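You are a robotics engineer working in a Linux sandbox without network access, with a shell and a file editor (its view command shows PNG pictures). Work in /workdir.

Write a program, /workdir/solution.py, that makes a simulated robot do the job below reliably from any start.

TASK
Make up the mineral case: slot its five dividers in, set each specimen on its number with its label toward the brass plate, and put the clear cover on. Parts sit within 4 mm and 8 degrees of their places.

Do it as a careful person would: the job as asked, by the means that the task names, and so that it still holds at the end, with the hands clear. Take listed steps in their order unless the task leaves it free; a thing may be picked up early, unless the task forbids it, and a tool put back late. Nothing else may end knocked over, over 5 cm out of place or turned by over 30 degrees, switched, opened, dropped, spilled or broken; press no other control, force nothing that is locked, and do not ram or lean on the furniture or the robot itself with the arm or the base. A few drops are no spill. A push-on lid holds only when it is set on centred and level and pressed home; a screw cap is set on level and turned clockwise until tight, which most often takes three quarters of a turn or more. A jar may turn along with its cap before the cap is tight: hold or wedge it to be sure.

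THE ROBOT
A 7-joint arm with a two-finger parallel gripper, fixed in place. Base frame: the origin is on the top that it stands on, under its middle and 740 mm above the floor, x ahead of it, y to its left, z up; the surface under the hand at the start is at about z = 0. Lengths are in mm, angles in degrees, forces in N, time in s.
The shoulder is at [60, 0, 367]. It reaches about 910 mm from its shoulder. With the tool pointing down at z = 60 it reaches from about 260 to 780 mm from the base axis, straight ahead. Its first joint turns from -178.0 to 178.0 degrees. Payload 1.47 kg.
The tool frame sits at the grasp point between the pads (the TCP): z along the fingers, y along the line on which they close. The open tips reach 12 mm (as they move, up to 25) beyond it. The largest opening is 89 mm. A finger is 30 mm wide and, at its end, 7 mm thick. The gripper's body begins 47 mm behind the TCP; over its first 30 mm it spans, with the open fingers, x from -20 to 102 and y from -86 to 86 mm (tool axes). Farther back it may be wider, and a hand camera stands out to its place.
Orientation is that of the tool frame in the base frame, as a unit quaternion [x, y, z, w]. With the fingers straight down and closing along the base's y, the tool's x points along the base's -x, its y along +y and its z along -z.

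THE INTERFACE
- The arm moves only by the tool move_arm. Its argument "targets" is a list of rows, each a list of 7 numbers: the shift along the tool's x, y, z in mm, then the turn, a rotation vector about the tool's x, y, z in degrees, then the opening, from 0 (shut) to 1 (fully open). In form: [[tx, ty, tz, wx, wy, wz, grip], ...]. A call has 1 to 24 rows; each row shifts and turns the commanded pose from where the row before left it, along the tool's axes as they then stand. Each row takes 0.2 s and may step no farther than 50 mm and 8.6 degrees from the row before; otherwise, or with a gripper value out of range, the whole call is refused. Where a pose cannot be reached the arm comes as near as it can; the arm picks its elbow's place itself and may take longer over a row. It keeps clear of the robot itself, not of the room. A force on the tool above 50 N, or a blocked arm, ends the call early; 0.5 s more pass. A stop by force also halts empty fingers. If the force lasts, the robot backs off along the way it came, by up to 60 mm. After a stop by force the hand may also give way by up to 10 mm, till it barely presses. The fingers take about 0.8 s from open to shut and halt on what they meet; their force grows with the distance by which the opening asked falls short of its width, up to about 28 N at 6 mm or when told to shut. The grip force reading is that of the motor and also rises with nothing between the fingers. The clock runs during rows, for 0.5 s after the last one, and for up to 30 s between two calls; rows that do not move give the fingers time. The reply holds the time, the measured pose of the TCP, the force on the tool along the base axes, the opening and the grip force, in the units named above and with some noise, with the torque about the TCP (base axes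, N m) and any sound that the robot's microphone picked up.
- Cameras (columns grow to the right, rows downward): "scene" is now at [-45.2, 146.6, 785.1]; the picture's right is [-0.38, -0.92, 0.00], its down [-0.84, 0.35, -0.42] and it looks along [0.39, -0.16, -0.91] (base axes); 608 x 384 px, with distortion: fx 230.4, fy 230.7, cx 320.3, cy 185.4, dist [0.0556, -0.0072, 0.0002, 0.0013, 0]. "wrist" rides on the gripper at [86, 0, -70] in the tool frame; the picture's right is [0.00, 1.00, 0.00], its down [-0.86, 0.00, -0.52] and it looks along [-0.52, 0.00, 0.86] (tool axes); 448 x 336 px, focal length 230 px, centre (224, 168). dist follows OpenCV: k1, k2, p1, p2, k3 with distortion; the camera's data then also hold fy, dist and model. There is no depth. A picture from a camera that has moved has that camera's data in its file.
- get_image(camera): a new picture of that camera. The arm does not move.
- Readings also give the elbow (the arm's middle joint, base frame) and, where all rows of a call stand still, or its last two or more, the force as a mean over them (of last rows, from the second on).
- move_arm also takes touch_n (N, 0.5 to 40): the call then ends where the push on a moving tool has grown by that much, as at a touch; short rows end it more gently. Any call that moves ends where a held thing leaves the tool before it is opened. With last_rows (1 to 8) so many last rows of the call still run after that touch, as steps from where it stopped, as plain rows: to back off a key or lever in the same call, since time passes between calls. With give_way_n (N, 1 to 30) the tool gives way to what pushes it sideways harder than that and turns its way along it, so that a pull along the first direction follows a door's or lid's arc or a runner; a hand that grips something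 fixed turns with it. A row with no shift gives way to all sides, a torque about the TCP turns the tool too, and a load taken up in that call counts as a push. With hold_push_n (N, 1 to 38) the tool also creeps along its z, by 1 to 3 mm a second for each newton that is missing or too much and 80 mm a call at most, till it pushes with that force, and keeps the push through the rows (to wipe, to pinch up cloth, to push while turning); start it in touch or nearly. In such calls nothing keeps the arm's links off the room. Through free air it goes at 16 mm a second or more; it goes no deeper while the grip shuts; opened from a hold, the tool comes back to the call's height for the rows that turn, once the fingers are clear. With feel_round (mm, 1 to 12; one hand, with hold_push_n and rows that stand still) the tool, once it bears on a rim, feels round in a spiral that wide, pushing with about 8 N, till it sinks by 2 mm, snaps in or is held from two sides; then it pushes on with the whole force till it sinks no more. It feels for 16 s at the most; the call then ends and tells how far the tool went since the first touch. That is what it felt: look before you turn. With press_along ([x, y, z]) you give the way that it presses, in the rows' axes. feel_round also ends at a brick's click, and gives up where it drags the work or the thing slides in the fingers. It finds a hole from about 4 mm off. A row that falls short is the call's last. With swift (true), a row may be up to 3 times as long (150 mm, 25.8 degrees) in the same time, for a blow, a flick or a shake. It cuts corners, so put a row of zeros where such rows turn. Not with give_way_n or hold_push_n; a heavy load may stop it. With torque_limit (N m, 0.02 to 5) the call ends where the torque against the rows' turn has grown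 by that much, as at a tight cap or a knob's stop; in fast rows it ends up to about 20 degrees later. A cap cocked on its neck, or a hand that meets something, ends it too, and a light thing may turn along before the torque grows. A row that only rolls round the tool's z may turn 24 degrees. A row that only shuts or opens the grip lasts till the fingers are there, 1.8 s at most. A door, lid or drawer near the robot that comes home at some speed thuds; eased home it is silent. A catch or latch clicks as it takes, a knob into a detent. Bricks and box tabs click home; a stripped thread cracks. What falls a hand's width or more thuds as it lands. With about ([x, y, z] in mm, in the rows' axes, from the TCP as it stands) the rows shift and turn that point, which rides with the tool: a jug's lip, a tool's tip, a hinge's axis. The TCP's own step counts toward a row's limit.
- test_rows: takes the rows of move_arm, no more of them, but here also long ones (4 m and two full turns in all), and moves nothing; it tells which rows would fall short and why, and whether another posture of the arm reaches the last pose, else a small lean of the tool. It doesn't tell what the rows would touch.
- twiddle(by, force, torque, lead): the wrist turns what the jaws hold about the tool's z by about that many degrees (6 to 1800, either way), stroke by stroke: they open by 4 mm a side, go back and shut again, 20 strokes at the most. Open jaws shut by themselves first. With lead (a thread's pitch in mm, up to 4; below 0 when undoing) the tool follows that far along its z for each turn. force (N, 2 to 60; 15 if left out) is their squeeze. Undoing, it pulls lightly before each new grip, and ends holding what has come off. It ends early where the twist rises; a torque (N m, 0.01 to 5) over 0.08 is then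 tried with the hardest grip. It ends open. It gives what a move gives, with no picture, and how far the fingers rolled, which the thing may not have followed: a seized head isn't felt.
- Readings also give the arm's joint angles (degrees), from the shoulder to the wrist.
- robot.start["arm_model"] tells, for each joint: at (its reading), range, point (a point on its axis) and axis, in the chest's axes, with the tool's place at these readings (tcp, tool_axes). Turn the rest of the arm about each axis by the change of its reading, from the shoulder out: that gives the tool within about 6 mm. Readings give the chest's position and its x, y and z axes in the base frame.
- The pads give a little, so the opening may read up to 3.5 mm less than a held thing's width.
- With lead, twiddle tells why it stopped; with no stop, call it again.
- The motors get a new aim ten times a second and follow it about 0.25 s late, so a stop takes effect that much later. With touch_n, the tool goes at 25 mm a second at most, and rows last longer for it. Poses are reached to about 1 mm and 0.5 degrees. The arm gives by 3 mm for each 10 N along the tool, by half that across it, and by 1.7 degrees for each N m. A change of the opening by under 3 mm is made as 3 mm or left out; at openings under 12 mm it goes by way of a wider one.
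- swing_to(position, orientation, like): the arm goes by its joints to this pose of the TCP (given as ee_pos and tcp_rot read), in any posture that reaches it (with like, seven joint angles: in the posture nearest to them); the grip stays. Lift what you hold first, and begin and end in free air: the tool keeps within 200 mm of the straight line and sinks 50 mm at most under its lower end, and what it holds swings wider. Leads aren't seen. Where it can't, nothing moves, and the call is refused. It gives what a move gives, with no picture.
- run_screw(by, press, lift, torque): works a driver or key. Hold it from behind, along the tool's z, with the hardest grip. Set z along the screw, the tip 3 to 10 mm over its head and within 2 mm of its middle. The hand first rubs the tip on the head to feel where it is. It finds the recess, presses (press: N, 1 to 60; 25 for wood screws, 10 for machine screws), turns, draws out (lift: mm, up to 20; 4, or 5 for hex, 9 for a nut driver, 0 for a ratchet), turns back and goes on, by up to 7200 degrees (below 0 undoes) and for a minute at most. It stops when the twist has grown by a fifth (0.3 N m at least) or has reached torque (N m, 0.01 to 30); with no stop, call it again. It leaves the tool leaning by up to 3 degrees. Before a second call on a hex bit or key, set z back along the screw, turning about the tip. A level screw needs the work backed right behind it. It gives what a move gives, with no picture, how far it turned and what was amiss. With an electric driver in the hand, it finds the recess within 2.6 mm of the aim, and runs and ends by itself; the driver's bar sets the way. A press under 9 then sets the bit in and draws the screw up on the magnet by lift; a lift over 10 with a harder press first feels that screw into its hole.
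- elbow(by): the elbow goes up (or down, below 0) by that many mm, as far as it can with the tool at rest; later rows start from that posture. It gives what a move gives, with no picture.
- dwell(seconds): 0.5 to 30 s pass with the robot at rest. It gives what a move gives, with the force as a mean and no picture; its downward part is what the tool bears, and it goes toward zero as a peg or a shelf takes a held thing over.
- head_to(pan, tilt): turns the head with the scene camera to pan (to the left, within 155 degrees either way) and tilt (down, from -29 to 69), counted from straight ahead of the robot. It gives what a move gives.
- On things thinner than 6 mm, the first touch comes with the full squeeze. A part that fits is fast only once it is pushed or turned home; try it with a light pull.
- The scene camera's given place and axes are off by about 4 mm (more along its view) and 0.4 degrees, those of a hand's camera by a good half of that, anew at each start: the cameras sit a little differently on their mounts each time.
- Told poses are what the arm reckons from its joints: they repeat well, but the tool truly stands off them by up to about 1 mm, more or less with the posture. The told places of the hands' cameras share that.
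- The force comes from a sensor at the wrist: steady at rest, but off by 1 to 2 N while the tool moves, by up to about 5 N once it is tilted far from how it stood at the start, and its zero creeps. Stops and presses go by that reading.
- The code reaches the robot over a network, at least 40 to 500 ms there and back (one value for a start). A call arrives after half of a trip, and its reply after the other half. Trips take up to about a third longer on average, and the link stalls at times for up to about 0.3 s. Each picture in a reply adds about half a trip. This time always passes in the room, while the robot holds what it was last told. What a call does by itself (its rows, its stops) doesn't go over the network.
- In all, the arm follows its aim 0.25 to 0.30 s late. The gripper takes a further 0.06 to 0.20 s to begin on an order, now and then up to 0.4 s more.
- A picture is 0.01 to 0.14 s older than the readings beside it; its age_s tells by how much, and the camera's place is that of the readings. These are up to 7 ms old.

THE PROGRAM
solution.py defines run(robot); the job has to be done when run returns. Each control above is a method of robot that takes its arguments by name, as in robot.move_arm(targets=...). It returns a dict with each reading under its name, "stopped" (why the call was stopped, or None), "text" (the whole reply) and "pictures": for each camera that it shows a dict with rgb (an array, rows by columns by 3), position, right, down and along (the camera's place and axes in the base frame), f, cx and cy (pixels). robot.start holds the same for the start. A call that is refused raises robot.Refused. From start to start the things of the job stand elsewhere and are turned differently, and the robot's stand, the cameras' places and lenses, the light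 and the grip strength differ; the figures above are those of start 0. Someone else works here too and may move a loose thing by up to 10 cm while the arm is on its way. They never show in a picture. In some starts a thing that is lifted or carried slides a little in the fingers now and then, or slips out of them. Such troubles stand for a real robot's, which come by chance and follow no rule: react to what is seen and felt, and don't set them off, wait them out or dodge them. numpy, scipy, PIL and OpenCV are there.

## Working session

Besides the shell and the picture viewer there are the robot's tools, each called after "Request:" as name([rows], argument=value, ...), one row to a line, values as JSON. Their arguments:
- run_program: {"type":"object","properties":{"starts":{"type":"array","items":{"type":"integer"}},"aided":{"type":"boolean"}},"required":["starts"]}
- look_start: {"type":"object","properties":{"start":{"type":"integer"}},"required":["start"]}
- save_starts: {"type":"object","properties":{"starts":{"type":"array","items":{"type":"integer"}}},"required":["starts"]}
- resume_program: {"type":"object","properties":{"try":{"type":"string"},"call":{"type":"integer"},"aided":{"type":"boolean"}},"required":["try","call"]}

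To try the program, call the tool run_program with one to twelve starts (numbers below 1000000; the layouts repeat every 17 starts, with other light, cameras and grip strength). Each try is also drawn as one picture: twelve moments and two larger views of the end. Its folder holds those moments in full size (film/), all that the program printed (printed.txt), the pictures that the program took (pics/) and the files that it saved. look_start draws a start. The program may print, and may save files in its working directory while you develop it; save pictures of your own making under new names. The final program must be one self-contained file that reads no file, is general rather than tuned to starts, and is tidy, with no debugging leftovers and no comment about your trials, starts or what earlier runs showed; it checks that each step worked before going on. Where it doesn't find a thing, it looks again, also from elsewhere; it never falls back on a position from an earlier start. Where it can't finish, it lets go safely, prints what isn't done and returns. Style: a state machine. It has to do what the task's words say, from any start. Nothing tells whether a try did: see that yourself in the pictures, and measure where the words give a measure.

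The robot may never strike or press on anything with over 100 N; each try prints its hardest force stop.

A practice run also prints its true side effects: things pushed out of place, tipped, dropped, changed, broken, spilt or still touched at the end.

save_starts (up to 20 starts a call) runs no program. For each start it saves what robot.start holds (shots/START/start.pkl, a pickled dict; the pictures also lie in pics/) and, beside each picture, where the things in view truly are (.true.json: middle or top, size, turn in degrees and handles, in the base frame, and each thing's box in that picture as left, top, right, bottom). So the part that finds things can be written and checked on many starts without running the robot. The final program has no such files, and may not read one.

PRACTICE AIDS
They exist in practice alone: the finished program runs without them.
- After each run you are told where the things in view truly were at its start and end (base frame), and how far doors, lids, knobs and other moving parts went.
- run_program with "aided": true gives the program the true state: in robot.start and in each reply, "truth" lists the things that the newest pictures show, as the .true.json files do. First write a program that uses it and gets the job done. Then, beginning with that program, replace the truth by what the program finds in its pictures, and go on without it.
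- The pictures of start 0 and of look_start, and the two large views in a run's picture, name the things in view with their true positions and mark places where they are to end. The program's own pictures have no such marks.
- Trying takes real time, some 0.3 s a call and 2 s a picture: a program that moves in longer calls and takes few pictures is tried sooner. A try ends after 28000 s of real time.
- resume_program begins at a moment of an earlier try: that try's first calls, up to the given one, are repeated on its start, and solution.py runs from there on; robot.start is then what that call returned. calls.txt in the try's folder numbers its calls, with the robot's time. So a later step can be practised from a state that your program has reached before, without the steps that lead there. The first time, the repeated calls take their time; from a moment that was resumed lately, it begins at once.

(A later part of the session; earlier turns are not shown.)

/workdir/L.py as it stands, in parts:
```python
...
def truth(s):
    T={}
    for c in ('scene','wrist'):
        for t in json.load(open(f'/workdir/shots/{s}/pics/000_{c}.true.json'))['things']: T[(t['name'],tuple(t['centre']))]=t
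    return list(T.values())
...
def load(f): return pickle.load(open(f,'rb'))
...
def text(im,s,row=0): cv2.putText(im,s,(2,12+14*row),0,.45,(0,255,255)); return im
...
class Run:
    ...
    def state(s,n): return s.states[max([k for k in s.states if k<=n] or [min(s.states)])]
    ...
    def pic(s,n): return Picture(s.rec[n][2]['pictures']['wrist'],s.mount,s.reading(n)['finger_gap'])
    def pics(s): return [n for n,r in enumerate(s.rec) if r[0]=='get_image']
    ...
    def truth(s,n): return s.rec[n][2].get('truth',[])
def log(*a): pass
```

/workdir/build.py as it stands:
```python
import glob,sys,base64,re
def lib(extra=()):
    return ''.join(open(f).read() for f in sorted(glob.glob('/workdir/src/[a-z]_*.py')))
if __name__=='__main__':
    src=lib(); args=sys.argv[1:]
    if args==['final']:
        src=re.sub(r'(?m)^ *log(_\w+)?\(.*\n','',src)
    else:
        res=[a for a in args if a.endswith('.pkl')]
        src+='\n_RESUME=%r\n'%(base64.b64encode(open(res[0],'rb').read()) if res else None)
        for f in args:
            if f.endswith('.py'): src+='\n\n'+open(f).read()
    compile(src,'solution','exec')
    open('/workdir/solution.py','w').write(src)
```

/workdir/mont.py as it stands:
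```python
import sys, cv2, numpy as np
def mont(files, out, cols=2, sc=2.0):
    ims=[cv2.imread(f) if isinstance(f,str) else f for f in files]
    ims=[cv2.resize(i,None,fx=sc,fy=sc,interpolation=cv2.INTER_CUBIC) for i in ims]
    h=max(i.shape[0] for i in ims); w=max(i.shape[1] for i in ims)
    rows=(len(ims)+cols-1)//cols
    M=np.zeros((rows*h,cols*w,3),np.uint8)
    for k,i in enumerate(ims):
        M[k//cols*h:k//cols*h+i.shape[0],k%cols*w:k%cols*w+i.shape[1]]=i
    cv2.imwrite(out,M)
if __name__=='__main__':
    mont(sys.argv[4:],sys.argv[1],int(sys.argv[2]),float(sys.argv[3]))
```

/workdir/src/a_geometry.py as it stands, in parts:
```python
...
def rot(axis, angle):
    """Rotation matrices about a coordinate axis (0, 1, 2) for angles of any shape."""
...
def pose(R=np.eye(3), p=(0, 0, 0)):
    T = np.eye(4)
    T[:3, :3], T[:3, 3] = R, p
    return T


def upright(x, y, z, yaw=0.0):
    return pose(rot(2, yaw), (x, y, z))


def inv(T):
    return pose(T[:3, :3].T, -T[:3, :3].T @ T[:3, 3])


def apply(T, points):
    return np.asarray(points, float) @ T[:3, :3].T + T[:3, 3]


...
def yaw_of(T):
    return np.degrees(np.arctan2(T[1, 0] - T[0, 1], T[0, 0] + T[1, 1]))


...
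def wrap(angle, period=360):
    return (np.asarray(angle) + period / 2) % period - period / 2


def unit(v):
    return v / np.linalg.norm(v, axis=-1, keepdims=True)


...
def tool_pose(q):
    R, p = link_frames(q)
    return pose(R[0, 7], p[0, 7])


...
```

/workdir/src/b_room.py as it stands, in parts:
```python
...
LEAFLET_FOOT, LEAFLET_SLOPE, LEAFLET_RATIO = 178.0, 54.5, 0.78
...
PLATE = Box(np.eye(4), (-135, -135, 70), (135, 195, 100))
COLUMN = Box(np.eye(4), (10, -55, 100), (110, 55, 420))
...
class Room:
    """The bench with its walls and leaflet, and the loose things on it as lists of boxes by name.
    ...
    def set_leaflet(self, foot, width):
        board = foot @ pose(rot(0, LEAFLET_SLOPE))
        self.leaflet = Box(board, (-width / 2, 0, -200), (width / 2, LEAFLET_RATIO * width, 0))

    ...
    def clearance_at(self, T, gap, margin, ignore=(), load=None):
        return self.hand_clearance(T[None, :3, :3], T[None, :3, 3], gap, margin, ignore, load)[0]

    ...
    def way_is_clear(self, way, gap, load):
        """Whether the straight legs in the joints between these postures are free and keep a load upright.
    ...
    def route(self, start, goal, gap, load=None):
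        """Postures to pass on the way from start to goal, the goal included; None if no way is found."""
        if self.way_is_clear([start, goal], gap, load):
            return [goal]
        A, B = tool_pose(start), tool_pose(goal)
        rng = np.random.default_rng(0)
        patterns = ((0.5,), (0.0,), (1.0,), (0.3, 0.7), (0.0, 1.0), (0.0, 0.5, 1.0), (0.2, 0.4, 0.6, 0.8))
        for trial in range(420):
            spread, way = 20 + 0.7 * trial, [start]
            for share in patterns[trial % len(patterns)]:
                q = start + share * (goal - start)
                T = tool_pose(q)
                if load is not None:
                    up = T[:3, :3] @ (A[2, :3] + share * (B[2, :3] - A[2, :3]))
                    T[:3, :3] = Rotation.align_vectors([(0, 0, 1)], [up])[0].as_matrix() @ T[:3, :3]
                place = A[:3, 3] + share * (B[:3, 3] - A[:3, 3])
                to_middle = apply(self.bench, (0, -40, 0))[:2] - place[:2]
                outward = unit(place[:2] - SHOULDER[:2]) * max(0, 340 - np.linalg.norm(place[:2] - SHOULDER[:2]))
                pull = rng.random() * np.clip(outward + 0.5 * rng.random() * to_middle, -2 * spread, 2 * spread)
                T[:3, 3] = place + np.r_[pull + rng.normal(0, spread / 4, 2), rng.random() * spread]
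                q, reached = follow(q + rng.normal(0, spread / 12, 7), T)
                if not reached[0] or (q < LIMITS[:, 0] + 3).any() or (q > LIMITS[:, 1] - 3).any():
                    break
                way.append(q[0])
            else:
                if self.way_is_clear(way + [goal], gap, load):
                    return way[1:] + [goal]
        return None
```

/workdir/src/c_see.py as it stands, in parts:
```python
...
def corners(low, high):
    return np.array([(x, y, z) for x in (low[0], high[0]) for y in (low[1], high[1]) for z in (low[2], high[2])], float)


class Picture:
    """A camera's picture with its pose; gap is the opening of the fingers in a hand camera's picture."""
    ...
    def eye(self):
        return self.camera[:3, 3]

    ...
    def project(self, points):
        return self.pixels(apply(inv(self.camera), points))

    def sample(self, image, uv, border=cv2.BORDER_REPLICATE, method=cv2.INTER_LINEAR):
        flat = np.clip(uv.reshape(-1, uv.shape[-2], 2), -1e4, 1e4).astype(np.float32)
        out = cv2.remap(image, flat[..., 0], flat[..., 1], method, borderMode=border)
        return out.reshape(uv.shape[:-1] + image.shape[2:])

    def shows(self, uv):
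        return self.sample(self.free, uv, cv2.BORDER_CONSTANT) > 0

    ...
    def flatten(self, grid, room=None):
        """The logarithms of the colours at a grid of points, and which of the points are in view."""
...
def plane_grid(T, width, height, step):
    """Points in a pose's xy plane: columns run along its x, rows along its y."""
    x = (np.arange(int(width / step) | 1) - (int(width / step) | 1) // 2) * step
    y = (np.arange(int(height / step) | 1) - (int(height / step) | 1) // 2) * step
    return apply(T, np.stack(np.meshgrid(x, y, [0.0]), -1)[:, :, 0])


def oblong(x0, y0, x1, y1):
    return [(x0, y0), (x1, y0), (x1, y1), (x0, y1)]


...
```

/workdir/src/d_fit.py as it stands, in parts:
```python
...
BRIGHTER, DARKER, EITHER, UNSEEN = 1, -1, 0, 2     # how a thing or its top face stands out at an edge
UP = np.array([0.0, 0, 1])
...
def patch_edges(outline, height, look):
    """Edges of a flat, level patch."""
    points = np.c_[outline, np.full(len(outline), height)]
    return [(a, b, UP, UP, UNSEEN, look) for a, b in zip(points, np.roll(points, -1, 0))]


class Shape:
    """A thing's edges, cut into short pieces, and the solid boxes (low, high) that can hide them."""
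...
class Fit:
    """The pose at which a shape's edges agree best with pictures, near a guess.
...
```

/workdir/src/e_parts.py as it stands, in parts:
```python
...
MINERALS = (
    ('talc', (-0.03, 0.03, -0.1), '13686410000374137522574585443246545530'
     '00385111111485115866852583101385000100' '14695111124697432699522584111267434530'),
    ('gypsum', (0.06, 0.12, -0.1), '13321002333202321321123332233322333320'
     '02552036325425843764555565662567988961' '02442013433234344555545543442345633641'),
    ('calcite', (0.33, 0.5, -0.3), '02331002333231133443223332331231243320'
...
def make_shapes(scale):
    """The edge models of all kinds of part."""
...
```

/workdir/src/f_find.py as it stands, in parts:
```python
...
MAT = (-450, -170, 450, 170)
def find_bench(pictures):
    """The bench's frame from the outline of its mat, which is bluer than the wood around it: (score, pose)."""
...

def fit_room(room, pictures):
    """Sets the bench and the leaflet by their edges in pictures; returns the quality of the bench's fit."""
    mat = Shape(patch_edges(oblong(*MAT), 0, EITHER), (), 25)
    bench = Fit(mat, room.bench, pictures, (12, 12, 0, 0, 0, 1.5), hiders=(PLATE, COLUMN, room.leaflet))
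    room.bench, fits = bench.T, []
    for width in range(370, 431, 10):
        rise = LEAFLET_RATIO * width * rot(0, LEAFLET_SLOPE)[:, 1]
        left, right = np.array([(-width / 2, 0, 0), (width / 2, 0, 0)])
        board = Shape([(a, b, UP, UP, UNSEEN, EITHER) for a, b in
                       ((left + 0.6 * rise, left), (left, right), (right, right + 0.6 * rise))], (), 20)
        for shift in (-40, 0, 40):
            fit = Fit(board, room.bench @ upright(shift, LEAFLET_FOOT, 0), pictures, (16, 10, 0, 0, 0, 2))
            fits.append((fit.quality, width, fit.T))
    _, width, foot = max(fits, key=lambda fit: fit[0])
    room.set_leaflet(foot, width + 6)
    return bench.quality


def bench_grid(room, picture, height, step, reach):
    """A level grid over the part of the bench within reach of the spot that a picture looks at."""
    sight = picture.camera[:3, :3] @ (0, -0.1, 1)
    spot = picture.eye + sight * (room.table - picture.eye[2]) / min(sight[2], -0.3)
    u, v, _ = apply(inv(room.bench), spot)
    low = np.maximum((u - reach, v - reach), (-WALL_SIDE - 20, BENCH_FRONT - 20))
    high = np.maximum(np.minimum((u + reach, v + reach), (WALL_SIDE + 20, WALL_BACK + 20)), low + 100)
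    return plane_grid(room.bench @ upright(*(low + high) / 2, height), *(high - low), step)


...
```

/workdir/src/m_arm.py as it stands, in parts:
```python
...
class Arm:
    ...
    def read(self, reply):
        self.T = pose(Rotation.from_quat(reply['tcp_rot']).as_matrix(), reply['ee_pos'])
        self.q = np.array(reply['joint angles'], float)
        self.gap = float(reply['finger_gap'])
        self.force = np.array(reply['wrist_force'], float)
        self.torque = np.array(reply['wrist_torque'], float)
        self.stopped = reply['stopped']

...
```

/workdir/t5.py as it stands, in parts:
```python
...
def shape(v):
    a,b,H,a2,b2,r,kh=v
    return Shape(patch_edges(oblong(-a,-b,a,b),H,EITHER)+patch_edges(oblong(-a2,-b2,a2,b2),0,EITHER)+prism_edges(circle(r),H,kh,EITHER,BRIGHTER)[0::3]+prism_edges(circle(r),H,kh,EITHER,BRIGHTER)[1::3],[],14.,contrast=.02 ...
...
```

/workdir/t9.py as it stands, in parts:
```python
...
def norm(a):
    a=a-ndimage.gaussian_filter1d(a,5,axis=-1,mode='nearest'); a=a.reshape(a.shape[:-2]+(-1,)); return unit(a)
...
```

```bash
cd /workdir && for s in 102 103 105; do echo == $s; grep -E "plan|SETBACK|SLID|NOT IN|no way|will not|NO PLAN|found again|CRASH|Error|touched" runs/017_start$s/log.txt | cut -c1-150; done
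```

```text
== 102
[74] plan a short divider ((0, 0), 0, -10, 8) 5.84 True
[99] plan a short divider ((0, 0), 0, 30, 3.5) 7.71 True
[124] plan a short divider ((0, 0), 0, 30, 3.5) 7.12 True
[149] plan a short divider ((0, 0), 0, 20, 3.5) 7.71 True
[174] plan a long divider ((48.0, 0), 180, -20, 3.5) 7.57 True
[226] plan specimen 1 (talc) ((0, 5.0), 270, -20, 19.7) 5.39 True
[290]   SLID [-0.2  0.5  1.  -1.9  8.9  6. ]
[326] plan specimen 2 (gypsum) ((0, 5.0), 180, 20, 13.8) 5.16 True
[339] no way to carry False
[351] plan specimen 3 (calcite) ((0, 5.0), 180, 20, 13.8) 7.34 True
[353] no way to the stand-off
[353] plan specimen 3 (calcite) ((0, 5.0), 0, -20, 13.8) 7.82 True
[380] plan specimen 4 (fluorite) ((0, 5.0), 0, -30, 13.8) 7.70 True
[407] plan specimen 5 (apatite) ((0, 5.0), 270, -20, 13.8) 4.89 True
[434] plan specimen 6 (feldspar) ((0, 5.0), 90, 20, 13.8) 6.05 True
[447] no way to carry False
[457] plan specimen 7 (quartz) ((0, 5.0), 270, -20, 13.8) 4.98 True
[471] no way to carry False
[483] plan specimen 8 (topaz) ((0, 5.0), 270, -30, 13.8) 6.49 True
[498]   SLID [-10.    0.7   8.7  -0.2  18.1   8. ]
[635] it will not go in
[646]   SLID [-2.3 -1.  -2.8  0.4 12.5  6. ]
[655] plan specimen 9 (corundum) ((0, 5.0), 270, -20, 13.8) 5.71 True
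[668] no way to carry False
[669] SETBACK the held thing left the tool; the commanded pose is now the measured one [343.7 372.1 101.3]
[677]   found again True specimen 9 (corundum) [326.1 340.4  -0.1] [ 0.1  0.4 -0.1  0.2  0.   0. ]
[677] plan specimen 9 (corundum) ((0, 5.0), 270, -20, 13.8) 5.34 True
[690] no way to carry False
[702] plan specimen 10 (diamond) ((0, 5.0), 30.5, 0, 13.8) 11.44 False
[727] plan specimen 10 (diamond) ((0, 5.0), 270, -20, 19.7) 5.70 True
[739] SETBACK stopped in row 3: the held thing left the tool; the commanded pose is now the measured one [473.4 360.4  70.6]
[747]   found again True specimen 10 (diamond) [463.8 365.3  -0.1] [-0.2  0.3 -0.1  0.2  0.   0. ]
[747] plan specimen 10 (diamond) ((0, 5.0), 270, -20, 19.7) 5.87 True
[758] SETBACK stopped in row 3: the held thing left the tool; the commanded pose is now the measured one [471.3 361.1  69.7]
[766]   found again True specimen 10 (diamond) [460.4 366.3  -0.1] [ 0.4  0.3 -0.1  0.   0.   0. ]
[766] plan specimen 10 (diamond) ((0, 5.0), 270, -20, 19.7) 5.79 True
[778] SETBACK stopped in row 3: the held thing left the tool; the commanded pose is now the measured one [467.6 361.7  70.9]
[786]   found again True specimen 10 (diamond) [456.8 366.4  -0.1] [-0.2  1.4 -0.1  0.3  0.   0. ]
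[786] plan specimen 10 (diamond) ((0, 5.0), 270, -20, 19.7) 5.88 True
[798] SETBACK stopped in row 3: the held thing left the tool; the commanded pose is now the measured one [464.2 362.8  69.6]
[806]   found again True specimen 10 (diamond) [453.6 366.2  -0.1] [ 0.6  0.2 -0.1 -0.2  0.   0. ]
[806] plan specimen 10 (diamond) ((0, 5.0), 270, -20, 19.7) 5.78 True
[818] SETBACK stopped in row 3: the held thing left the tool; the commanded pose is now the measured one [460.9 362.7  70.5]
[826]   found again True specimen 10 (diamond) [449.2 365.7  -0.1] [ 0.2 -0.3 -0.1  0.1  0.   0. ]
[826] plan specimen 10 (diamond) ((0, 5.0), 270, -20, 19.7) 5.77 True
[835] SETBACK stopped in row 3: the held thing left the tool; the commanded pose is now the measured one [455.8 362.7  70.8]
== 103
[61] plan a short divider ((0, 0), 180, -10, 3.5) 3.34 True
[86] plan a short divider ((0, 0), 180, 0, 8) 1.49 True
[111] plan a short divider ((0, 0), 180, 0, 8) 0.72 True
[136] plan a short divider ((0, 0), 180, 0, 8) 0.73 True
[161] plan a long divider ((0, 0), 180, 0, 8) 1.00 True
[190] plan specimen 1 (talc) ((0, 5.0), 180, -10, 19.7) 3.90 True
[215] plan specimen 2 (gypsum) ((0, 5.0), 180, -10, 13.8) 2.26 True
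[241] plan specimen 3 (calcite) ((0, 5.0), 180, 0, 13.8) 1.43 True
[266] plan specimen 4 (fluorite) ((0, 5.0), 0, -10, 13.8) 3.31 True
[288] plan specimen 5 (apatite) ((0, 5.0), 330, -30, 13.8) 6.60 True
[314] plan specimen 6 (feldspar) ((0, 5.0), 270, -20, 13.8) 4.81 True
[340] plan specimen 7 (quartz) ((0, 5.0), 210, -10, 19.7) 3.34 True
[365] plan specimen 8 (topaz) ((0, 5.0), 180, -10, 19.7) 3.12 True
[391] plan specimen 9 (corundum) ((0, 5.0), 270, -10, 13.8) 1.49 True
[419] plan specimen 10 (diamond) ((0, 5.0), 270, 0, 19.7) 2.10 True
[433] SETBACK the force on the tool passed its limit at 222 N (the readings are from after the stop); the commanded pose is now the measured one [ 413
[441]   found again True specimen 10 (diamond) [ 433.5 -242.4   -7.3] [-0.5  0.6  0.7 -0.   0.   0. ]
[441] plan specimen 10 (diamond) ((0, 5.0), 0, 0, 19.7) 2.70 True
[454] no way to carry True
[466] plan specimen 10 (diamond) ((0, 5.0), 0, 0, 19.7) 1.75 True
[479] no way to carry True
[491] plan specimen 10 (diamond) ((0, 5.0), 0, 0, 19.7) 1.77 True
[504] no way to carry True
== 105
[56] plan a short divider ((0, 0), 180, 0, 8) 0.93 True
[81] plan a short divider ((0, 0), 180, 0, 8) 1.71 True
[106] plan a short divider ((0, 0), 0, 10, 3.5) 3.92 True
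[131] plan a short divider ((0, 0), 180, -10, 8) 4.89 True
[156] plan a long divider ((-48.0, 0), 0, 0, 8) 2.12 True
[192] plan specimen 1 (talc) ((0, 5.0), 0, -10, 13.8) 2.73 True
[217] plan specimen 2 (gypsum) ((0, 5.0), 90, 10, 13.8) 8.47 True
[239] plan specimen 3 (calcite) ((0, 5.0), 0, -40, 13.8) 11.28 True
[266] plan specimen 4 (fluorite) ((0, 5.0), 90, 10, 13.8) 2.60 True
[292] plan specimen 5 (apatite) ((0, 5.0), 270, -10, 13.8) 3.49 True
[357] plan specimen 6 (feldspar) ((0, 5.0), 270, -20, 13.8) 2.35 True
[370] no way to carry True
[382] plan specimen 7 (quartz) ((0, 5.0), 270, -10, 13.8) 1.78 True
[410] plan specimen 8 (topaz) ((0, 5.0), 0, -10, 19.7) 3.67 True
[437] plan specimen 9 (corundum) ((0, 5.0), 270, -20, 19.7) 3.99 True
[446] SETBACK it is not between the fingers [520.2 225.   42.6]
[453]   found again True specimen 9 (corundum) [478.6 298.2  -6.3] [0.6 0.2 0.7 0.4 0.  0. ]
[453] plan specimen 9 (corundum) ((0, 5.0), 270, -20, 19.7) 4.07 True
[610] it will not go in
[622] plan specimen 10 (diamond) ((0, 5.0), 270, -20, 13.8) 5.06 True
[635] no way to carry True
[647] plan specimen 6 (feldspar) ((0, 5.0), 0, 0, 13.8) 2.17 True
[661] no way to carry True
[673] plan specimen 9 (corundum) ((0, 5.0), 330, -20, 13.8) 4.22 True
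[694] no way to carry False
[694] no way to carry False
```

```bash
cd /workdir && sed -n 428,436p runs/017_start103/trace.txt | cut -c1-230; grep -v STATE runs/017_start103/log.txt | grep -A9 "^\[419\] plan" | cut -c1-200; echo; sed -n 1,47p runs/017_start104/trace.txt | grep -v get_image | cut -c1-100 | tail -16; python3 - <<'E'
from L import *
r=load('runs/017_start104/rec.pkl')
for n,(a,k,o) in enumerate(r):
    if a=='get_image':
        print(n,[(t['centre'],t['yaw'],t['tilt']) for t in o['truth'] if 'short' in t['name'] and t['centre'][1]>380],[(t['centre'],t['yaw'],t['tilt'],t['size']) for t in o['truth'] if 'leaflet' in t['name']][:n<5])
E
```

```text
426 move_arm 599.9 [516.6, 75.4, 37.7] q [5, 33, 4, 128, -7, 19, -71] F [-0.3, -0.3, 0.1] [0.07, -0.05, 0.02] gap 42.3 0.1  
427 move_arm 600.8 [516.6, 75.5, 37.6] q [5, 33, 4, 128, -7, 19, -71] F [-0.3, -0.3, 0.0] [0.06, -0.05, 0.02] gap 42.3 0.0  
428 get_image taken
429 move_arm 602.4 [516.7, 76.2, 37.5] q [4, 33, 4, 128, -6, 19, -71] F [-0.7, -0.4, 0.4] [0.05, -0.04, 0.0] gap 27.2 27.7  
430 get_image taken
431 move_arm 604.7 [515.2, 75.7, 94.8] q [3, 24, 6, 130, -6, 26, -71] F [-0.2, -0.1, -0.5] [0.03, -0.03, 0.01] gap 27.2 28.4  
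432 get_image taken
433 swing_to 606.7 [413.6, -124.3, 34.4] q [-25, 27, 4, 141, -2, 20, -65] F [10.2, 11.9, 4.0] [-1.15, 0.87, 0.22] gap 0.0 22.6 the force on the tool passed its limit at 222 N (the readings are from after the stop); th 
434 move_arm 608.0 [404.1, -133.2, 30.9] q [-25, 27, 3, 141, -2, 20, -65] F [-0.3, -0.1, 0.0] [0.02, -0.05, -0.01] gap 34.0 0.0  
[419] plan specimen 10 (diamond) ((0, 5.0), 270, 0, 19.7) 2.10 True
[422]   standoff 0.56 52 [-0.4 -0.7  0.   0.   0.   0.1] err [-0.7 -0.2  0.7 -0.2  0.   0. ]
[428]   between 0.58 30 [ 0.1  0.2 -0.  -0.   0.   0.2] err [-0.6 -0.1  0.7  0.   0.   0. ]
[429]   closed 27.20 28 [-0.7 -0.4  0.4] [ 0.4 -0.  -0.3]
[430]   on table 0.70 18 [ 0.1 -0.  -0.1 -0.   0.   1. ] err [-0.6  0.8  0.7  0.9  0.   0. ]
[432]   hold 0.62 18 [ 0.1  0.4  0.3 -0.2 -1.8 -0.2] slid 0.65 18 [ 0.9  0.3  0.2 -0.4 -4.3  0.2] gap 27.20 err [-1.2 -0.   0.   0.9  0.6  1. ]
[433] SETBACK the force on the tool passed its limit at 222 N (the readings are from after the stop); the commanded pose is now the measured one [ 413.6 -124.3   34.4]
[436]   lost err [  82.4  313.8    0.7 -171.1    0.     0. ]
[441]   found again True specimen 10 (diamond) [ 433.5 -242.4   -7.3] [-0.5  0.6  0.7 -0.   0.   0. ]
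[441] plan specimen 10 (diamond) ((0, 5.0), 0, 0, 19.7) 2.70 True

20 swing_to 63.9 [185.2, 630.9, 95.0] q [91, 51, -8, 84, -26, 47, 105] F [0.1, -0.3, 0.0] [0.05, 0.0
22 swing_to 65.3 [274.6, 661.4, 94.8] q [85, 60, -11, 68, -20, 49, 93] F [0.3, -0.2, -0.3] [0.04, 0.
24 swing_to 66.9 [143.8, 751.2, 94.9] q [91, 66, -7, 60, -20, 40, 63] F [0.1, -0.1, -0.1] [0.03, 0.0
26 swing_to 70.0 [382.7, 529.6, 95.3] q [71, 59, -9, 66, -13, 70, 132] F [0.2, -0.3, 0.2] [0.04, 0.0
28 swing_to 72.3 [391.0, 184.0, 94.7] q [49, 25, -15, 127, -6, 51, 159] F [0.5, 0.1, 0.2] [-0.01, 0.
30 swing_to 74.6 [298.6, -70.7, 95.1] q [21, 8, -28, 155, -12, 41, 162] F [0.6, 0.0, 0.1] [0.0, 0.07
32 swing_to 79.5 [283.9, 44.3, 111.0] q [19, 0, -10, 158, 6, 43, 3] F [0.1, -0.2, 0.1] [0.01, 0.03, 
33 swing_to 83.5 [212.9, 107.6, 95.1] q [45, -3, -23, 169, 26, 36, -162] F [0.4, -0.4, 0.4] [0.05, 0
35 swing_to 84.8 [215.3, 126.9, 141.2] q [46, -11, -18, 164, 9, 50, -162] F [0.1, -0.4, 0.0] [0.04, 
37 swing_to 85.9 [215.5, 126.8, 141.0] q [46, -11, -18, 164, 9, 50, -162] F [-0.1, -0.5, -0.1] [0.06
39 swing_to 87.4 [214.5, 111.3, 95.3] q [19, -2, 5, 168, 27, 38, -165] F [0.1, -0.2, 0.3] [0.03, 0.0
41 swing_to 90.3 [114.6, 712.5, 94.7] q [74, 59, 10, 72, 21, 39, -77] F [0.3, -0.1, 0.3] [0.01, 0.04
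43 swing_to 93.7 [475.1, 271.1, 94.5] q [21, 41, 9, 98, 7, 64, -156] F [0.0, -0.1, 0.0] [0.0, 0.01, 
45 swing_to 95.5 [446.1, 299.2, 116.6] q [23, 37, 11, 101, 8, 64, -152] F [0.2, -0.3, 0.2] [0.03, 0.
46 swing_to 97.5 [480.9, 163.7, 113.6] q [4, 28, 10, 119, 20, 50, -142] F [0.2, -0.2, 0.1] [0.04, 0.
47 swing_to 98.7 [527.3, 96.1, 116.5] q [-6, 30, 10, 115, 23, 51, -137] F [-3.0, -1.1, 2.2] [0.05, -
2 [([400.0, 399.0, 8.0], 7.0, 0)] []
4 [([400.0, 399.0, 8.0], 7.0, 0)] []
7 [([400.0, 399.0, 8.0], 7.0, 0)] []
9 [([400.0, 399.0, 8.0], 7.0, 0)] []
11 [([400.0, 399.0, 8.0], 7.0, 0)] []
13 [([400.0, 399.0, 8.0], 7.0, 0)] []
15 [([400.0, 399.0, 8.0], 7.0, 0)] []
17 [([400.0, 399.0, 8.0], 7.0, 0)] []
19 [([400.0, 399.0, 8.0], 7.0, 0)] []
21 [([400.0, 399.0, 8.0], 7.0, 0)] []
23 [([400.0, 399.0, 8.0], 7.0, 0)] []
25 [([400.0, 399.0, 8.0], 7.0, 0)] []
27 [([400.0, 399.0, 8.0], 7.0, 0)] []
29 [([400.0, 399.0, 8.0], 7.0, 0)] []
31 [([400.0, 399.0, 8.0], 7.0, 0)] []
34 [([400.0, 399.0, 8.0], 7.0, 0)] []
36 [([400.0, 399.0, 8.0], 7.0, 0)] []
38 [([400.0, 399.0, 8.0], 7.0, 0)] []
40 [([400.0, 399.0, 8.0], 7.0, 0)] []
42 [([400.0, 399.0, 8.0], 7.0, 0)] []
44 [([400.0, 399.0, 8.0], 7.0, 0)] []
```

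View /workdir/runs/017_start104/film.png

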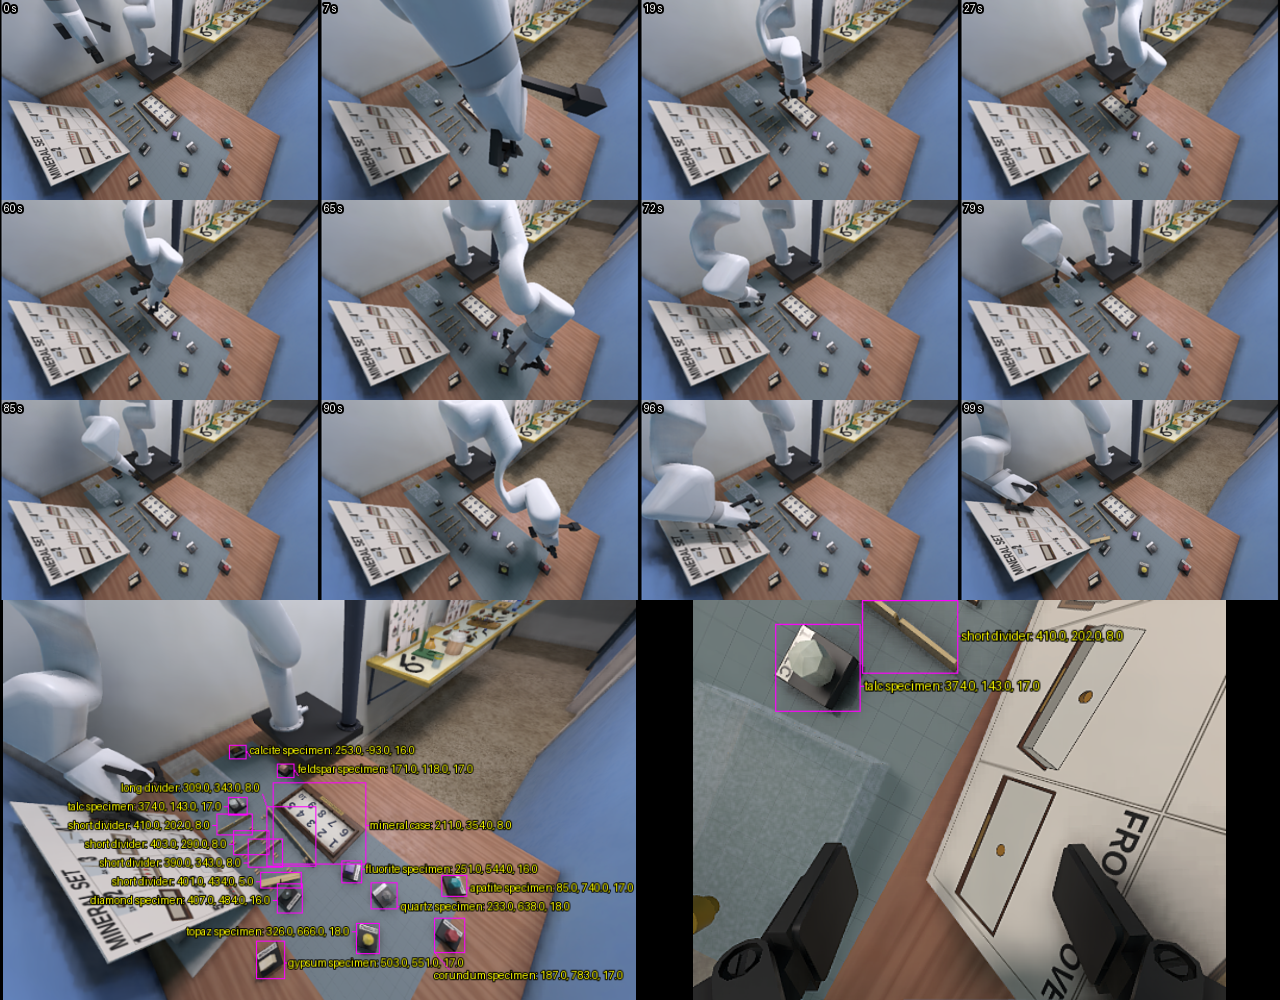

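```bash
cd /workdir && python3 - <<'E'
from L import *
R=Run('017_start103')
for n in (431,433): print(R.rec[n][1] if n==433 else '', R.rec[n][2]['text'][:900] if n==433 else '')
q0=np.array(R.rec[431][2]['joint angles']); q1=np.array(R.rec[433][1]['like'])
for s in np.linspace(0,1,7): q=q0+s*(q1-q0); print(q.round(),tool_pose(q)[:3,3])
print(R.state(430)['case'][:3,3])
f=sorted(glob.glob('runs/017_start104/film/*.png')); print(f[-3:], cv2.imread(f[-1]).shape)
ims=[cv2.imread(x) for x in f[-3:]]
h,w=ims[0].shape[:2]
mont([i[int(h*.35):int(h*.95),int(w*.25):int(w*.65)] for i in ims],'view/a.png',3,1.8)
E
```

```text
 
{'position': [200.74973523771263, -204.53045938373242, -15.950929313731791], 'like': [-54.66917573408526, 31.457541097054772, -0.40474238730768114, 152.7530130473942, 1.7913436387041437, 13.250826655470519, -60.0], 'orientation': [0.9880481076295448, 0.027136524583068602, -0.08200959794827273, -0.1276674268856022]} t: 606.7
ee_pos: [413.6, -124.3, 34.4]
tcp_rot: [0.919, 0.39, -0.036, -0.052]
wrist_force: [10.2, 11.9, 4.0]
wrist_torque: [-1.15, 0.87, 0.22]
finger_gap: 0.0
grasp_force: 22.6
joint angles: [-25.0, 26.7, 4.5, 140.6, -1.7, 19.9, -65.3]
elbow: [223.0, -71.9, 605.0]
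chest position: [-0.3, -0.3, 367.1]
chest axes: [[1.0, -0.0012, 0.0], [0.0012, 1.0, -0.0004], [0.0, 0.0004, 1.0]]
stops so far: 1, the hardest at 222 N
stopped: the force on the tool passed its limit at 222 N (the readings are from after the stop); the commanded pose is now the measured one
[  3.  24.   6. 130.  -6.  26. -71.] [514.77  75.93  94.53]
[ -6.  25.   5. 134.  -4.  24. -69.] [489.06  -7.31  68.68]
[-16.  26.   4. 138.  -3.  22. -67.] [447.47 -78.99  45.65]
[-26.  28.   3. 142.  -2.  20. -66.] [ 393.57 -136.05   25.57]
[-35.  29.   2. 145.  -1.  18. -64.] [ 331.52 -176.45    8.54]
[-45.  30.   1. 149.   1.  15. -62.] [ 265.75 -199.22   -5.32]
[-55.  31.  -0. 153.   2.  13. -60.] [ 200.75 -204.53  -15.95]
[ 266.83 -203.64   -7.34]
['runs/017_start104/film/09_90s.png', 'runs/017_start104/film/10_96s.png', 'runs/017_start104/film/11_99s.png'] (400, 640, 3)
```

View /workdir/view/a.png

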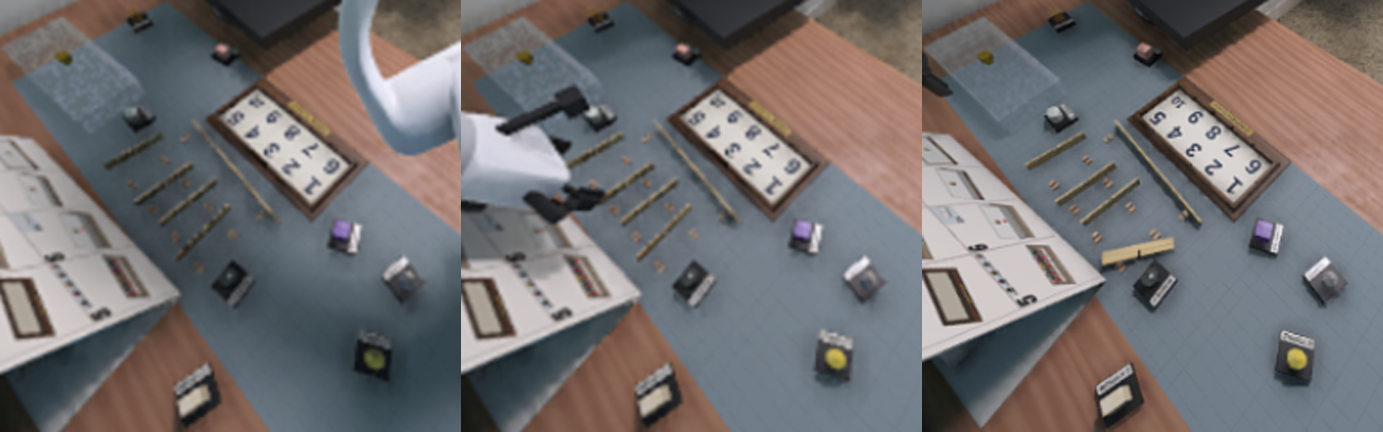

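```bash
cd /workdir && python3 - <<'E'
from L import *
R=Run('017_start103')
print([(n,'%.0e'%np.abs(s['case'][:3,:3]@s['case'][:3,:3].T-np.eye(3)).max()) for n,s in R.states.items()])
R=Run('017_start104'); st=R.rec[0][2]['pictures']
first=[Picture(st['scene']),Picture(st['wrist'],gap=89)]; P=[R.pic(n) for n in (2,4,7)]
room=Room(find_bench(first+P[:1])[1]); fit_room(room,P[:1]); fit_room(room,P)
print(room.bench[:3,3],yaw_of(room.bench),room.leaflet.half*2)
ims=[]
for p in P+first[:1]:
    im=np.uint8(p.rgb[:,:,::-1]).copy(); h=room.leaflet.half
    c=p.project(apply(room.leaflet.T,[(-h[0],-h[1],h[2]),(h[0],-h[1],h[2]),(h[0],h[1],h[2]),(-h[0],h[1],h[2])]))
    cv2.polylines(im,[np.int32(c)],True,(0,0,255),1)
    cv2.polylines(im,[np.int32(p.project(apply(room.bench,np.c_[oblong(*MAT),np.zeros(4)])))],True,(0,255,0),1); ims.append(im)
mont(ims,'view/a.png',2,1.1)
for d in glob.glob('runs/01[3-7]*'):
    r=load(d+'/rec.pkl') if glob.glob(d+'/rec.pkl') else []
    t=[t for a,k,o in r for t in o.get('truth',[]) if 'leaflet' in t['name']]
    print(d,t[:1])
E
```

```text
[(61, '2e-16'), (86, '3e-15'), (111, '3e-14'), (136, '3e-13'), (161, '2e-12'), (190, '2e-10'), (215, '2e-09'), (241, '2e-08'), (266, '1e-07'), (288, '1e-06'), (314, '1e-05'), (340, '1e-04'), (365, '9e-04'), (391, '8e-03'), (419, '2e-01'), (441, '2e-01'), (466, '2e-01'), (491, '2e-01')]
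[309.14 335.    -4.  ] -86.07195581536674 [396.   308.88 200.  ]
runs/017_start103 []
runs/015_start37 []
runs/014_start35 []
runs/017_start102 [{'name': 'mineral leaflet', 'centre': [578.0, 35.0, 129.0], 'size': [410.0, 188.0, 259.0], 'yaw': -89.0, 'tilt': 0, 'foot_top_z': [0.0, 259.0]}]
runs/015_start35 []
runs/013_start34 [{'name': 'mineral leaflet', 'centre': [578.0, 35.0, 129.0], 'size': [410.0, 188.0, 259.0], 'yaw': -89.0, 'tilt': 0, 'foot_top_z': [0.0, 259.0]}]
runs/013_start43 []
runs/016_start39 []
runs/016_start35 []
runs/017_start104 []
runs/013_start45 []
runs/017_start105 []
runs/014_start37 []
runs/013_start44 []
```

View /workdir/view/a.png

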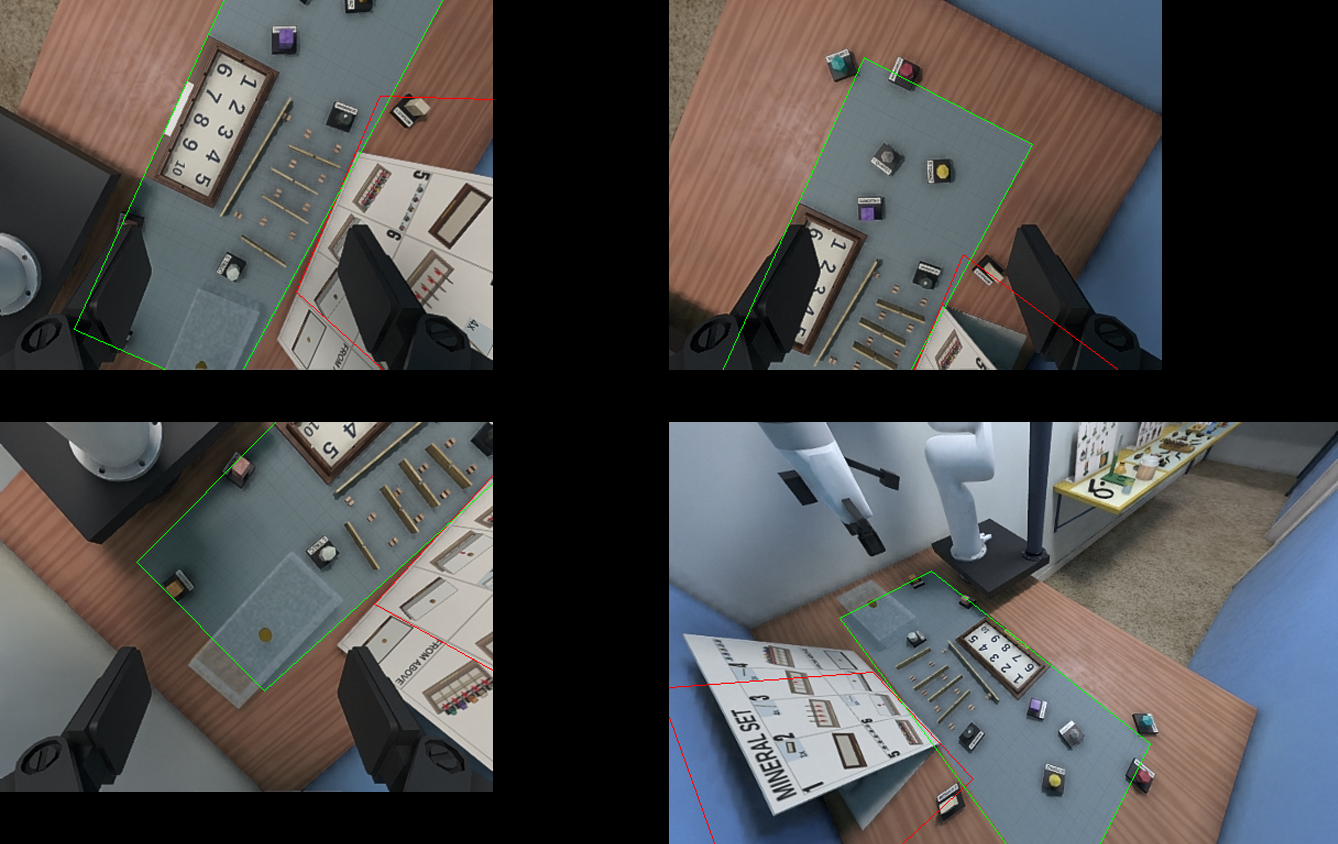

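```bash
cd /workdir && cat > ed.py <<'E'
def sub(f,a,b,n=1):
    f='/workdir/'+f; s=open(f).read(); assert s.count(a)>=1,(f,a); open(f,'w').write(s.replace(a,b) if n==0 else s.replace(a,b,n))
def cut(f,a,b,new=''):
    f='/workdir/'+f; s=open(f).read(); i=s.index(a); j=s.index(b,i) if b else len(s); open(f,'w').write(s[:i]+new+s[j:])
E
python3 - <<'E'
from ed import *
sub('src/a_geometry.py',"    return pose(T[:3, :3].T, -T[:3, :3].T @ T[:3, 3])","    return np.linalg.inv(T)")
cut('src/f_find.py','def fit_room','def bench_grid','''def leaflet_middle(room, pictures):
    """How far along the bench the leaflet stands, by where its pale paper begins and ends."""
    step, band, width = 4, 7, 100
    grid = plane_grid(room.bench @ upright(0, LEAFLET_FOOT, 0) @ pose(rot(0, LEAFLET_SLOPE)) @ pose(p=(0, 60, 0)), 800, 70, step)
    total, count = 0, 0
    for picture in pictures:
        colour, seen = picture.flatten(grid)
        pale, seen = np.percentile(colour.min(-1), 65, axis=0), seen.mean(0) > 0.7
        seen = ndimage.minimum_filter1d(seen, 2 * band + 1)
        rise = ndimage.correlate1d(pale, np.r_[-np.ones(band), 0, np.ones(band)] / band, mode='nearest')
        total, count = total + np.clip(rise, -0.8, 0.8) * seen, count + seen
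    rise = total / np.maximum(count, 1)
    score = ndimage.maximum_filter1d(rise, 7)[:-width] + ndimage.maximum_filter1d(-rise, 7)[width:]
    return (np.argmax(ndimage.gaussian_filter1d(score, 2)) - len(score) // 2) * step


def fit_room(room, pictures):
    """Sets the bench and the leaflet by their edges in pictures; returns the quality of the bench's fit."""
    mat = Shape(patch_edges(oblong(*MAT), 0, EITHER), (), 25)
    bench = Fit(mat, room.bench, pictures, (12, 12, 0, 0, 0, 1.5), hiders=(PLATE, COLUMN, room.leaflet))
    room.bench, fits = bench.T, []
    foot = room.bench @ upright(leaflet_middle(room, pictures), LEAFLET_FOOT, 0)
    for width in range(380, 421, 8):
        rise = LEAFLET_RATIO * width * rot(0, LEAFLET_SLOPE)[:, 1]
        left, right = np.array([(-width / 2, 0, 0), (width / 2, 0, 0)])
        board = Shape([(a, b, UP, UP, UNSEEN, BRIGHTER) for a, b in
                       ((left + 0.6 * rise, left), (left, right), (right, right + 0.6 * rise))], (), 20, contrast=0.12)
        for yaw in (-4, 0, 4):
            fit = Fit(board, foot @ upright(0, 0, 0, yaw), pictures, (8, 10, 0, 0, 0, 1.5))
            fits.append((fit.quality, width, fit.T))
    _, width, foot = max(fits, key=lambda fit: fit[0])
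    log('leaflet', _, width, (inv(room.bench) @ foot)[:2, 3], yaw_of(inv(room.bench) @ foot), leaflet_middle(room, pictures))
    room.set_leaflet(foot, width + 6)
    return bench.quality


''')
sub('src/b_room.py','''        if self.way_is_clear([start, goal], gap, load):
            return [goal]
        A, B = tool_pose(start), tool_pose(goal)
''','''        A, B = tool_pose(start), tool_pose(goal)
        if self.clearance_at(B, gap, 0, load=load) < 0:
            return None
        if self.way_is_clear([start, goal], gap, load):
            return [goal]
''')
E
cat > t16.py <<'E'
from L import *
import L
L.log=lambda *a:print('  ',*[np.round(x,2) if not isinstance(x,str) else x for x in a])
ims=[]
for d in sys.argv[1:]:
    R=Run(d); st=R.rec[0][2]['pictures']; R.mount=np.eye(4); print(d)
    first=[Picture(st['scene']),Picture(st['wrist'],gap=89)]; P=[R.pic(n) for n in R.pics()[:3]]
    room=Room(find_bench(first+P[:1])[1]); fit_room(room,P[:1]); fit_room(room,P)
    p=P[0]; im=np.uint8(p.rgb[:,:,::-1]).copy(); h=room.leaflet.half
    c=p.project(apply(room.leaflet.T,[(-h[0],0,h[2]),(-h[0],-h[1],h[2]),(h[0],-h[1],h[2]),(h[0],0,h[2])]))
    cv2.polylines(im,[np.int32(c)],False,(0,0,255),2); ims.append(text(im,d))
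mont(ims,'view/a.png',4,.7)
E
python3 t16.py 017_start102 017_start103 017_start104 017_start105 016_start39 013_start43 013_start44 013_start45
```

```text
017_start102
   leaflet 0.47 420 [-31.42 170.3 ] 0.9 -36
   leaflet 0.4 412 [-37.43 168.64] 1.01 -40
017_start103
   leaflet 0.57 396 [-110.61  174.4 ] -1.0 -116
   leaflet 0.63 396 [-20.51 172.84] -0.83 -16
017_start104
   leaflet 0.72 404 [ 96.12 179.96] 5.1 72
   leaflet 0.59 388 [ 87.34 179.32] 5.17 100
017_start105
   leaflet 0.54 404 [ 14.66 184.55] 2.3 8
   leaflet 0.39 396 [ 14.95 184.8 ] 2.91 16
016_start39
   leaflet 0.71 420 [ -9.91 185.72] 0.04 -4
   leaflet 0.64 388 [ -0.55 185.8 ] 0.04 0
013_start43
   leaflet 0.65 404 [ 19.66 185.44] -2.78 24
   leaflet 0.56 396 [ 27.3  185.34] -2.81 28
013_start44
   leaflet 0.67 412 [-46.69 177.2 ] 2.79 -56
   leaflet 0.51 396 [-47.39 176.73] 2.83 -48
013_start45
   leaflet 0.58 420 [-15.38 164.07] -0.16 -20
   leaflet 0.38 404 [-13.97 162.28] -1.52 -12
```

View /workdir/view/a.png

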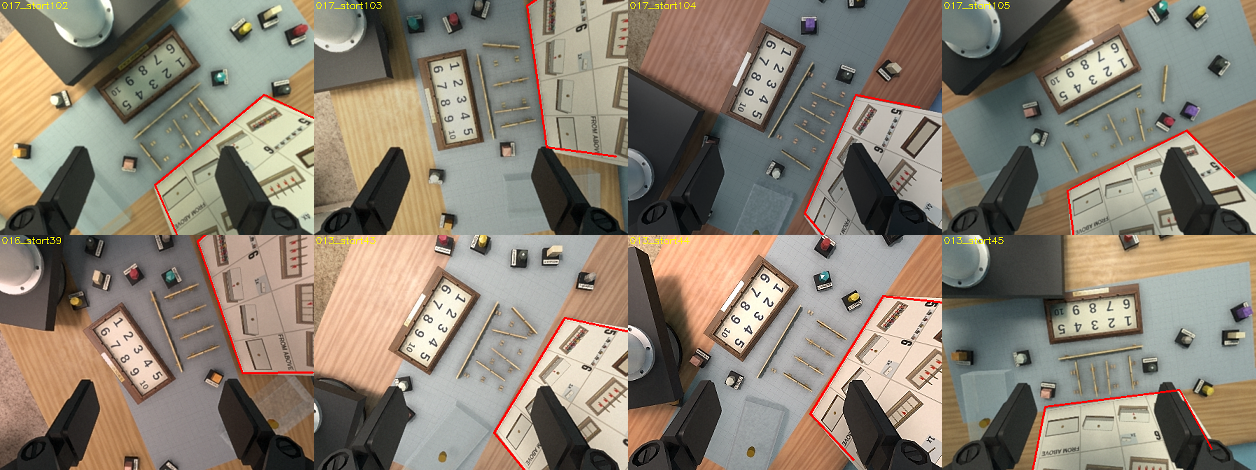

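```bash
cd /workdir && cat > x.py <<'E'
from L import *
names=[m[0] for m in MINERALS]; out={k:[] for k in range(10)}
for d in ('017_start102','017_start103','017_start105','016_start35','016_start39'):
    R=Run(d); sh=make_shapes(R.st['scale']); z=R.st['case'][2,3]
    for n in R.pics():
        P=None
        for t in R.truth(n):
            if 'diamond' not in t['name'] or abs(t['foot_top_z'][0]-z)>2: continue
            P=P or R.pic(n); X=upright(*t['centre'][:2],z,t['yaw']); e=apply(inv(X),P.eye)-(0,5,22); dist=np.linalg.norm(e)
            el=np.degrees(np.arcsin(e[2]/dist)); az=np.degrees(np.arctan2(e[1],e[0]))
            if dist<230 and P.shows(P.project(apply(X,corners((-20,-20,0),(20,20,36))))).all(): out[9].append((el,az,dist,P,X,sh))
ims=[]
L_=sorted(out[9],key=lambda r:r[0]); keep=[]
for r in L_:
    if all(abs(wrap(r[1]-k[1]))>25 or abs(r[0]-k[0])>14 for k in keep): keep.append(r)
for el,az,dist,P,X,sh in keep[:12]:
    ax=unit(P.eye-apply(X,(0,5,22))); rt=unit(np.cross(UP,ax)); up=np.cross(ax,rt)
    g=apply(X,(0,5,22))+np.linspace(-32,32,260)[None,:,None]*rt+np.linspace(32,-32,260)[:,None,None]*up
    im=P.sample(P.rgb,P.project(g),method=cv2.INTER_CUBIC); im=np.uint8(255*np.clip(im/255,0,1)**.5)[:,:,::-1].copy()
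    ims.append(text(im,'el%d az%d d%d'%(el,az,dist)))
mont(ims,'view/a.png',4,1)
E
python3 x.py; grep -A8 "plan specimen 10" runs/017_start102/log.txt | grep -E "plan|closed|hold" | cut -c1-160 | head -12
```

```text
[702] plan specimen 10 (diamond) ((0, 5.0), 30.5, 0, 13.8) 11.44 False
[712]   closed 24.10 28 [-1.2  0.   0.1] [0.6 0.5 0.1]
[715]   hold 0.66 29 [-0.2  0.2  0.1  0.8 -0.1  0.4] slid 0.70 27 [-0.5  0.2  0.6  0.9  0.4  0.4] gap 24.10 err [ 0.5  0.2  0.6 -0.5  0.6  1. ]
[727] plan specimen 10 (diamond) ((0, 5.0), 270, -20, 19.7) 5.70 True
[737]   closed 25.20 28 [-1.4  0.1  2.7] [ 0.3 -0.1 -0.6]
[747] plan specimen 10 (diamond) ((0, 5.0), 270, -20, 19.7) 5.87 True
[756]   closed 24.50 28 [-0.5  0.6  2.3] [-0.3 -1.3 -1.2]
[766] plan specimen 10 (diamond) ((0, 5.0), 270, -20, 19.7) 5.79 True
[776]   closed 24.80 28 [-0.9  1.   2.5] [-0.1 -0.6 -0.8]
[786] plan specimen 10 (diamond) ((0, 5.0), 270, -20, 19.7) 5.88 True
[796]   closed 25.50 28 [-0.7 -0.1  0.3] [ 0.3 -0.2  0.1]
[806] plan specimen 10 (diamond) ((0, 5.0), 270, -20, 19.7) 5.78 True
```

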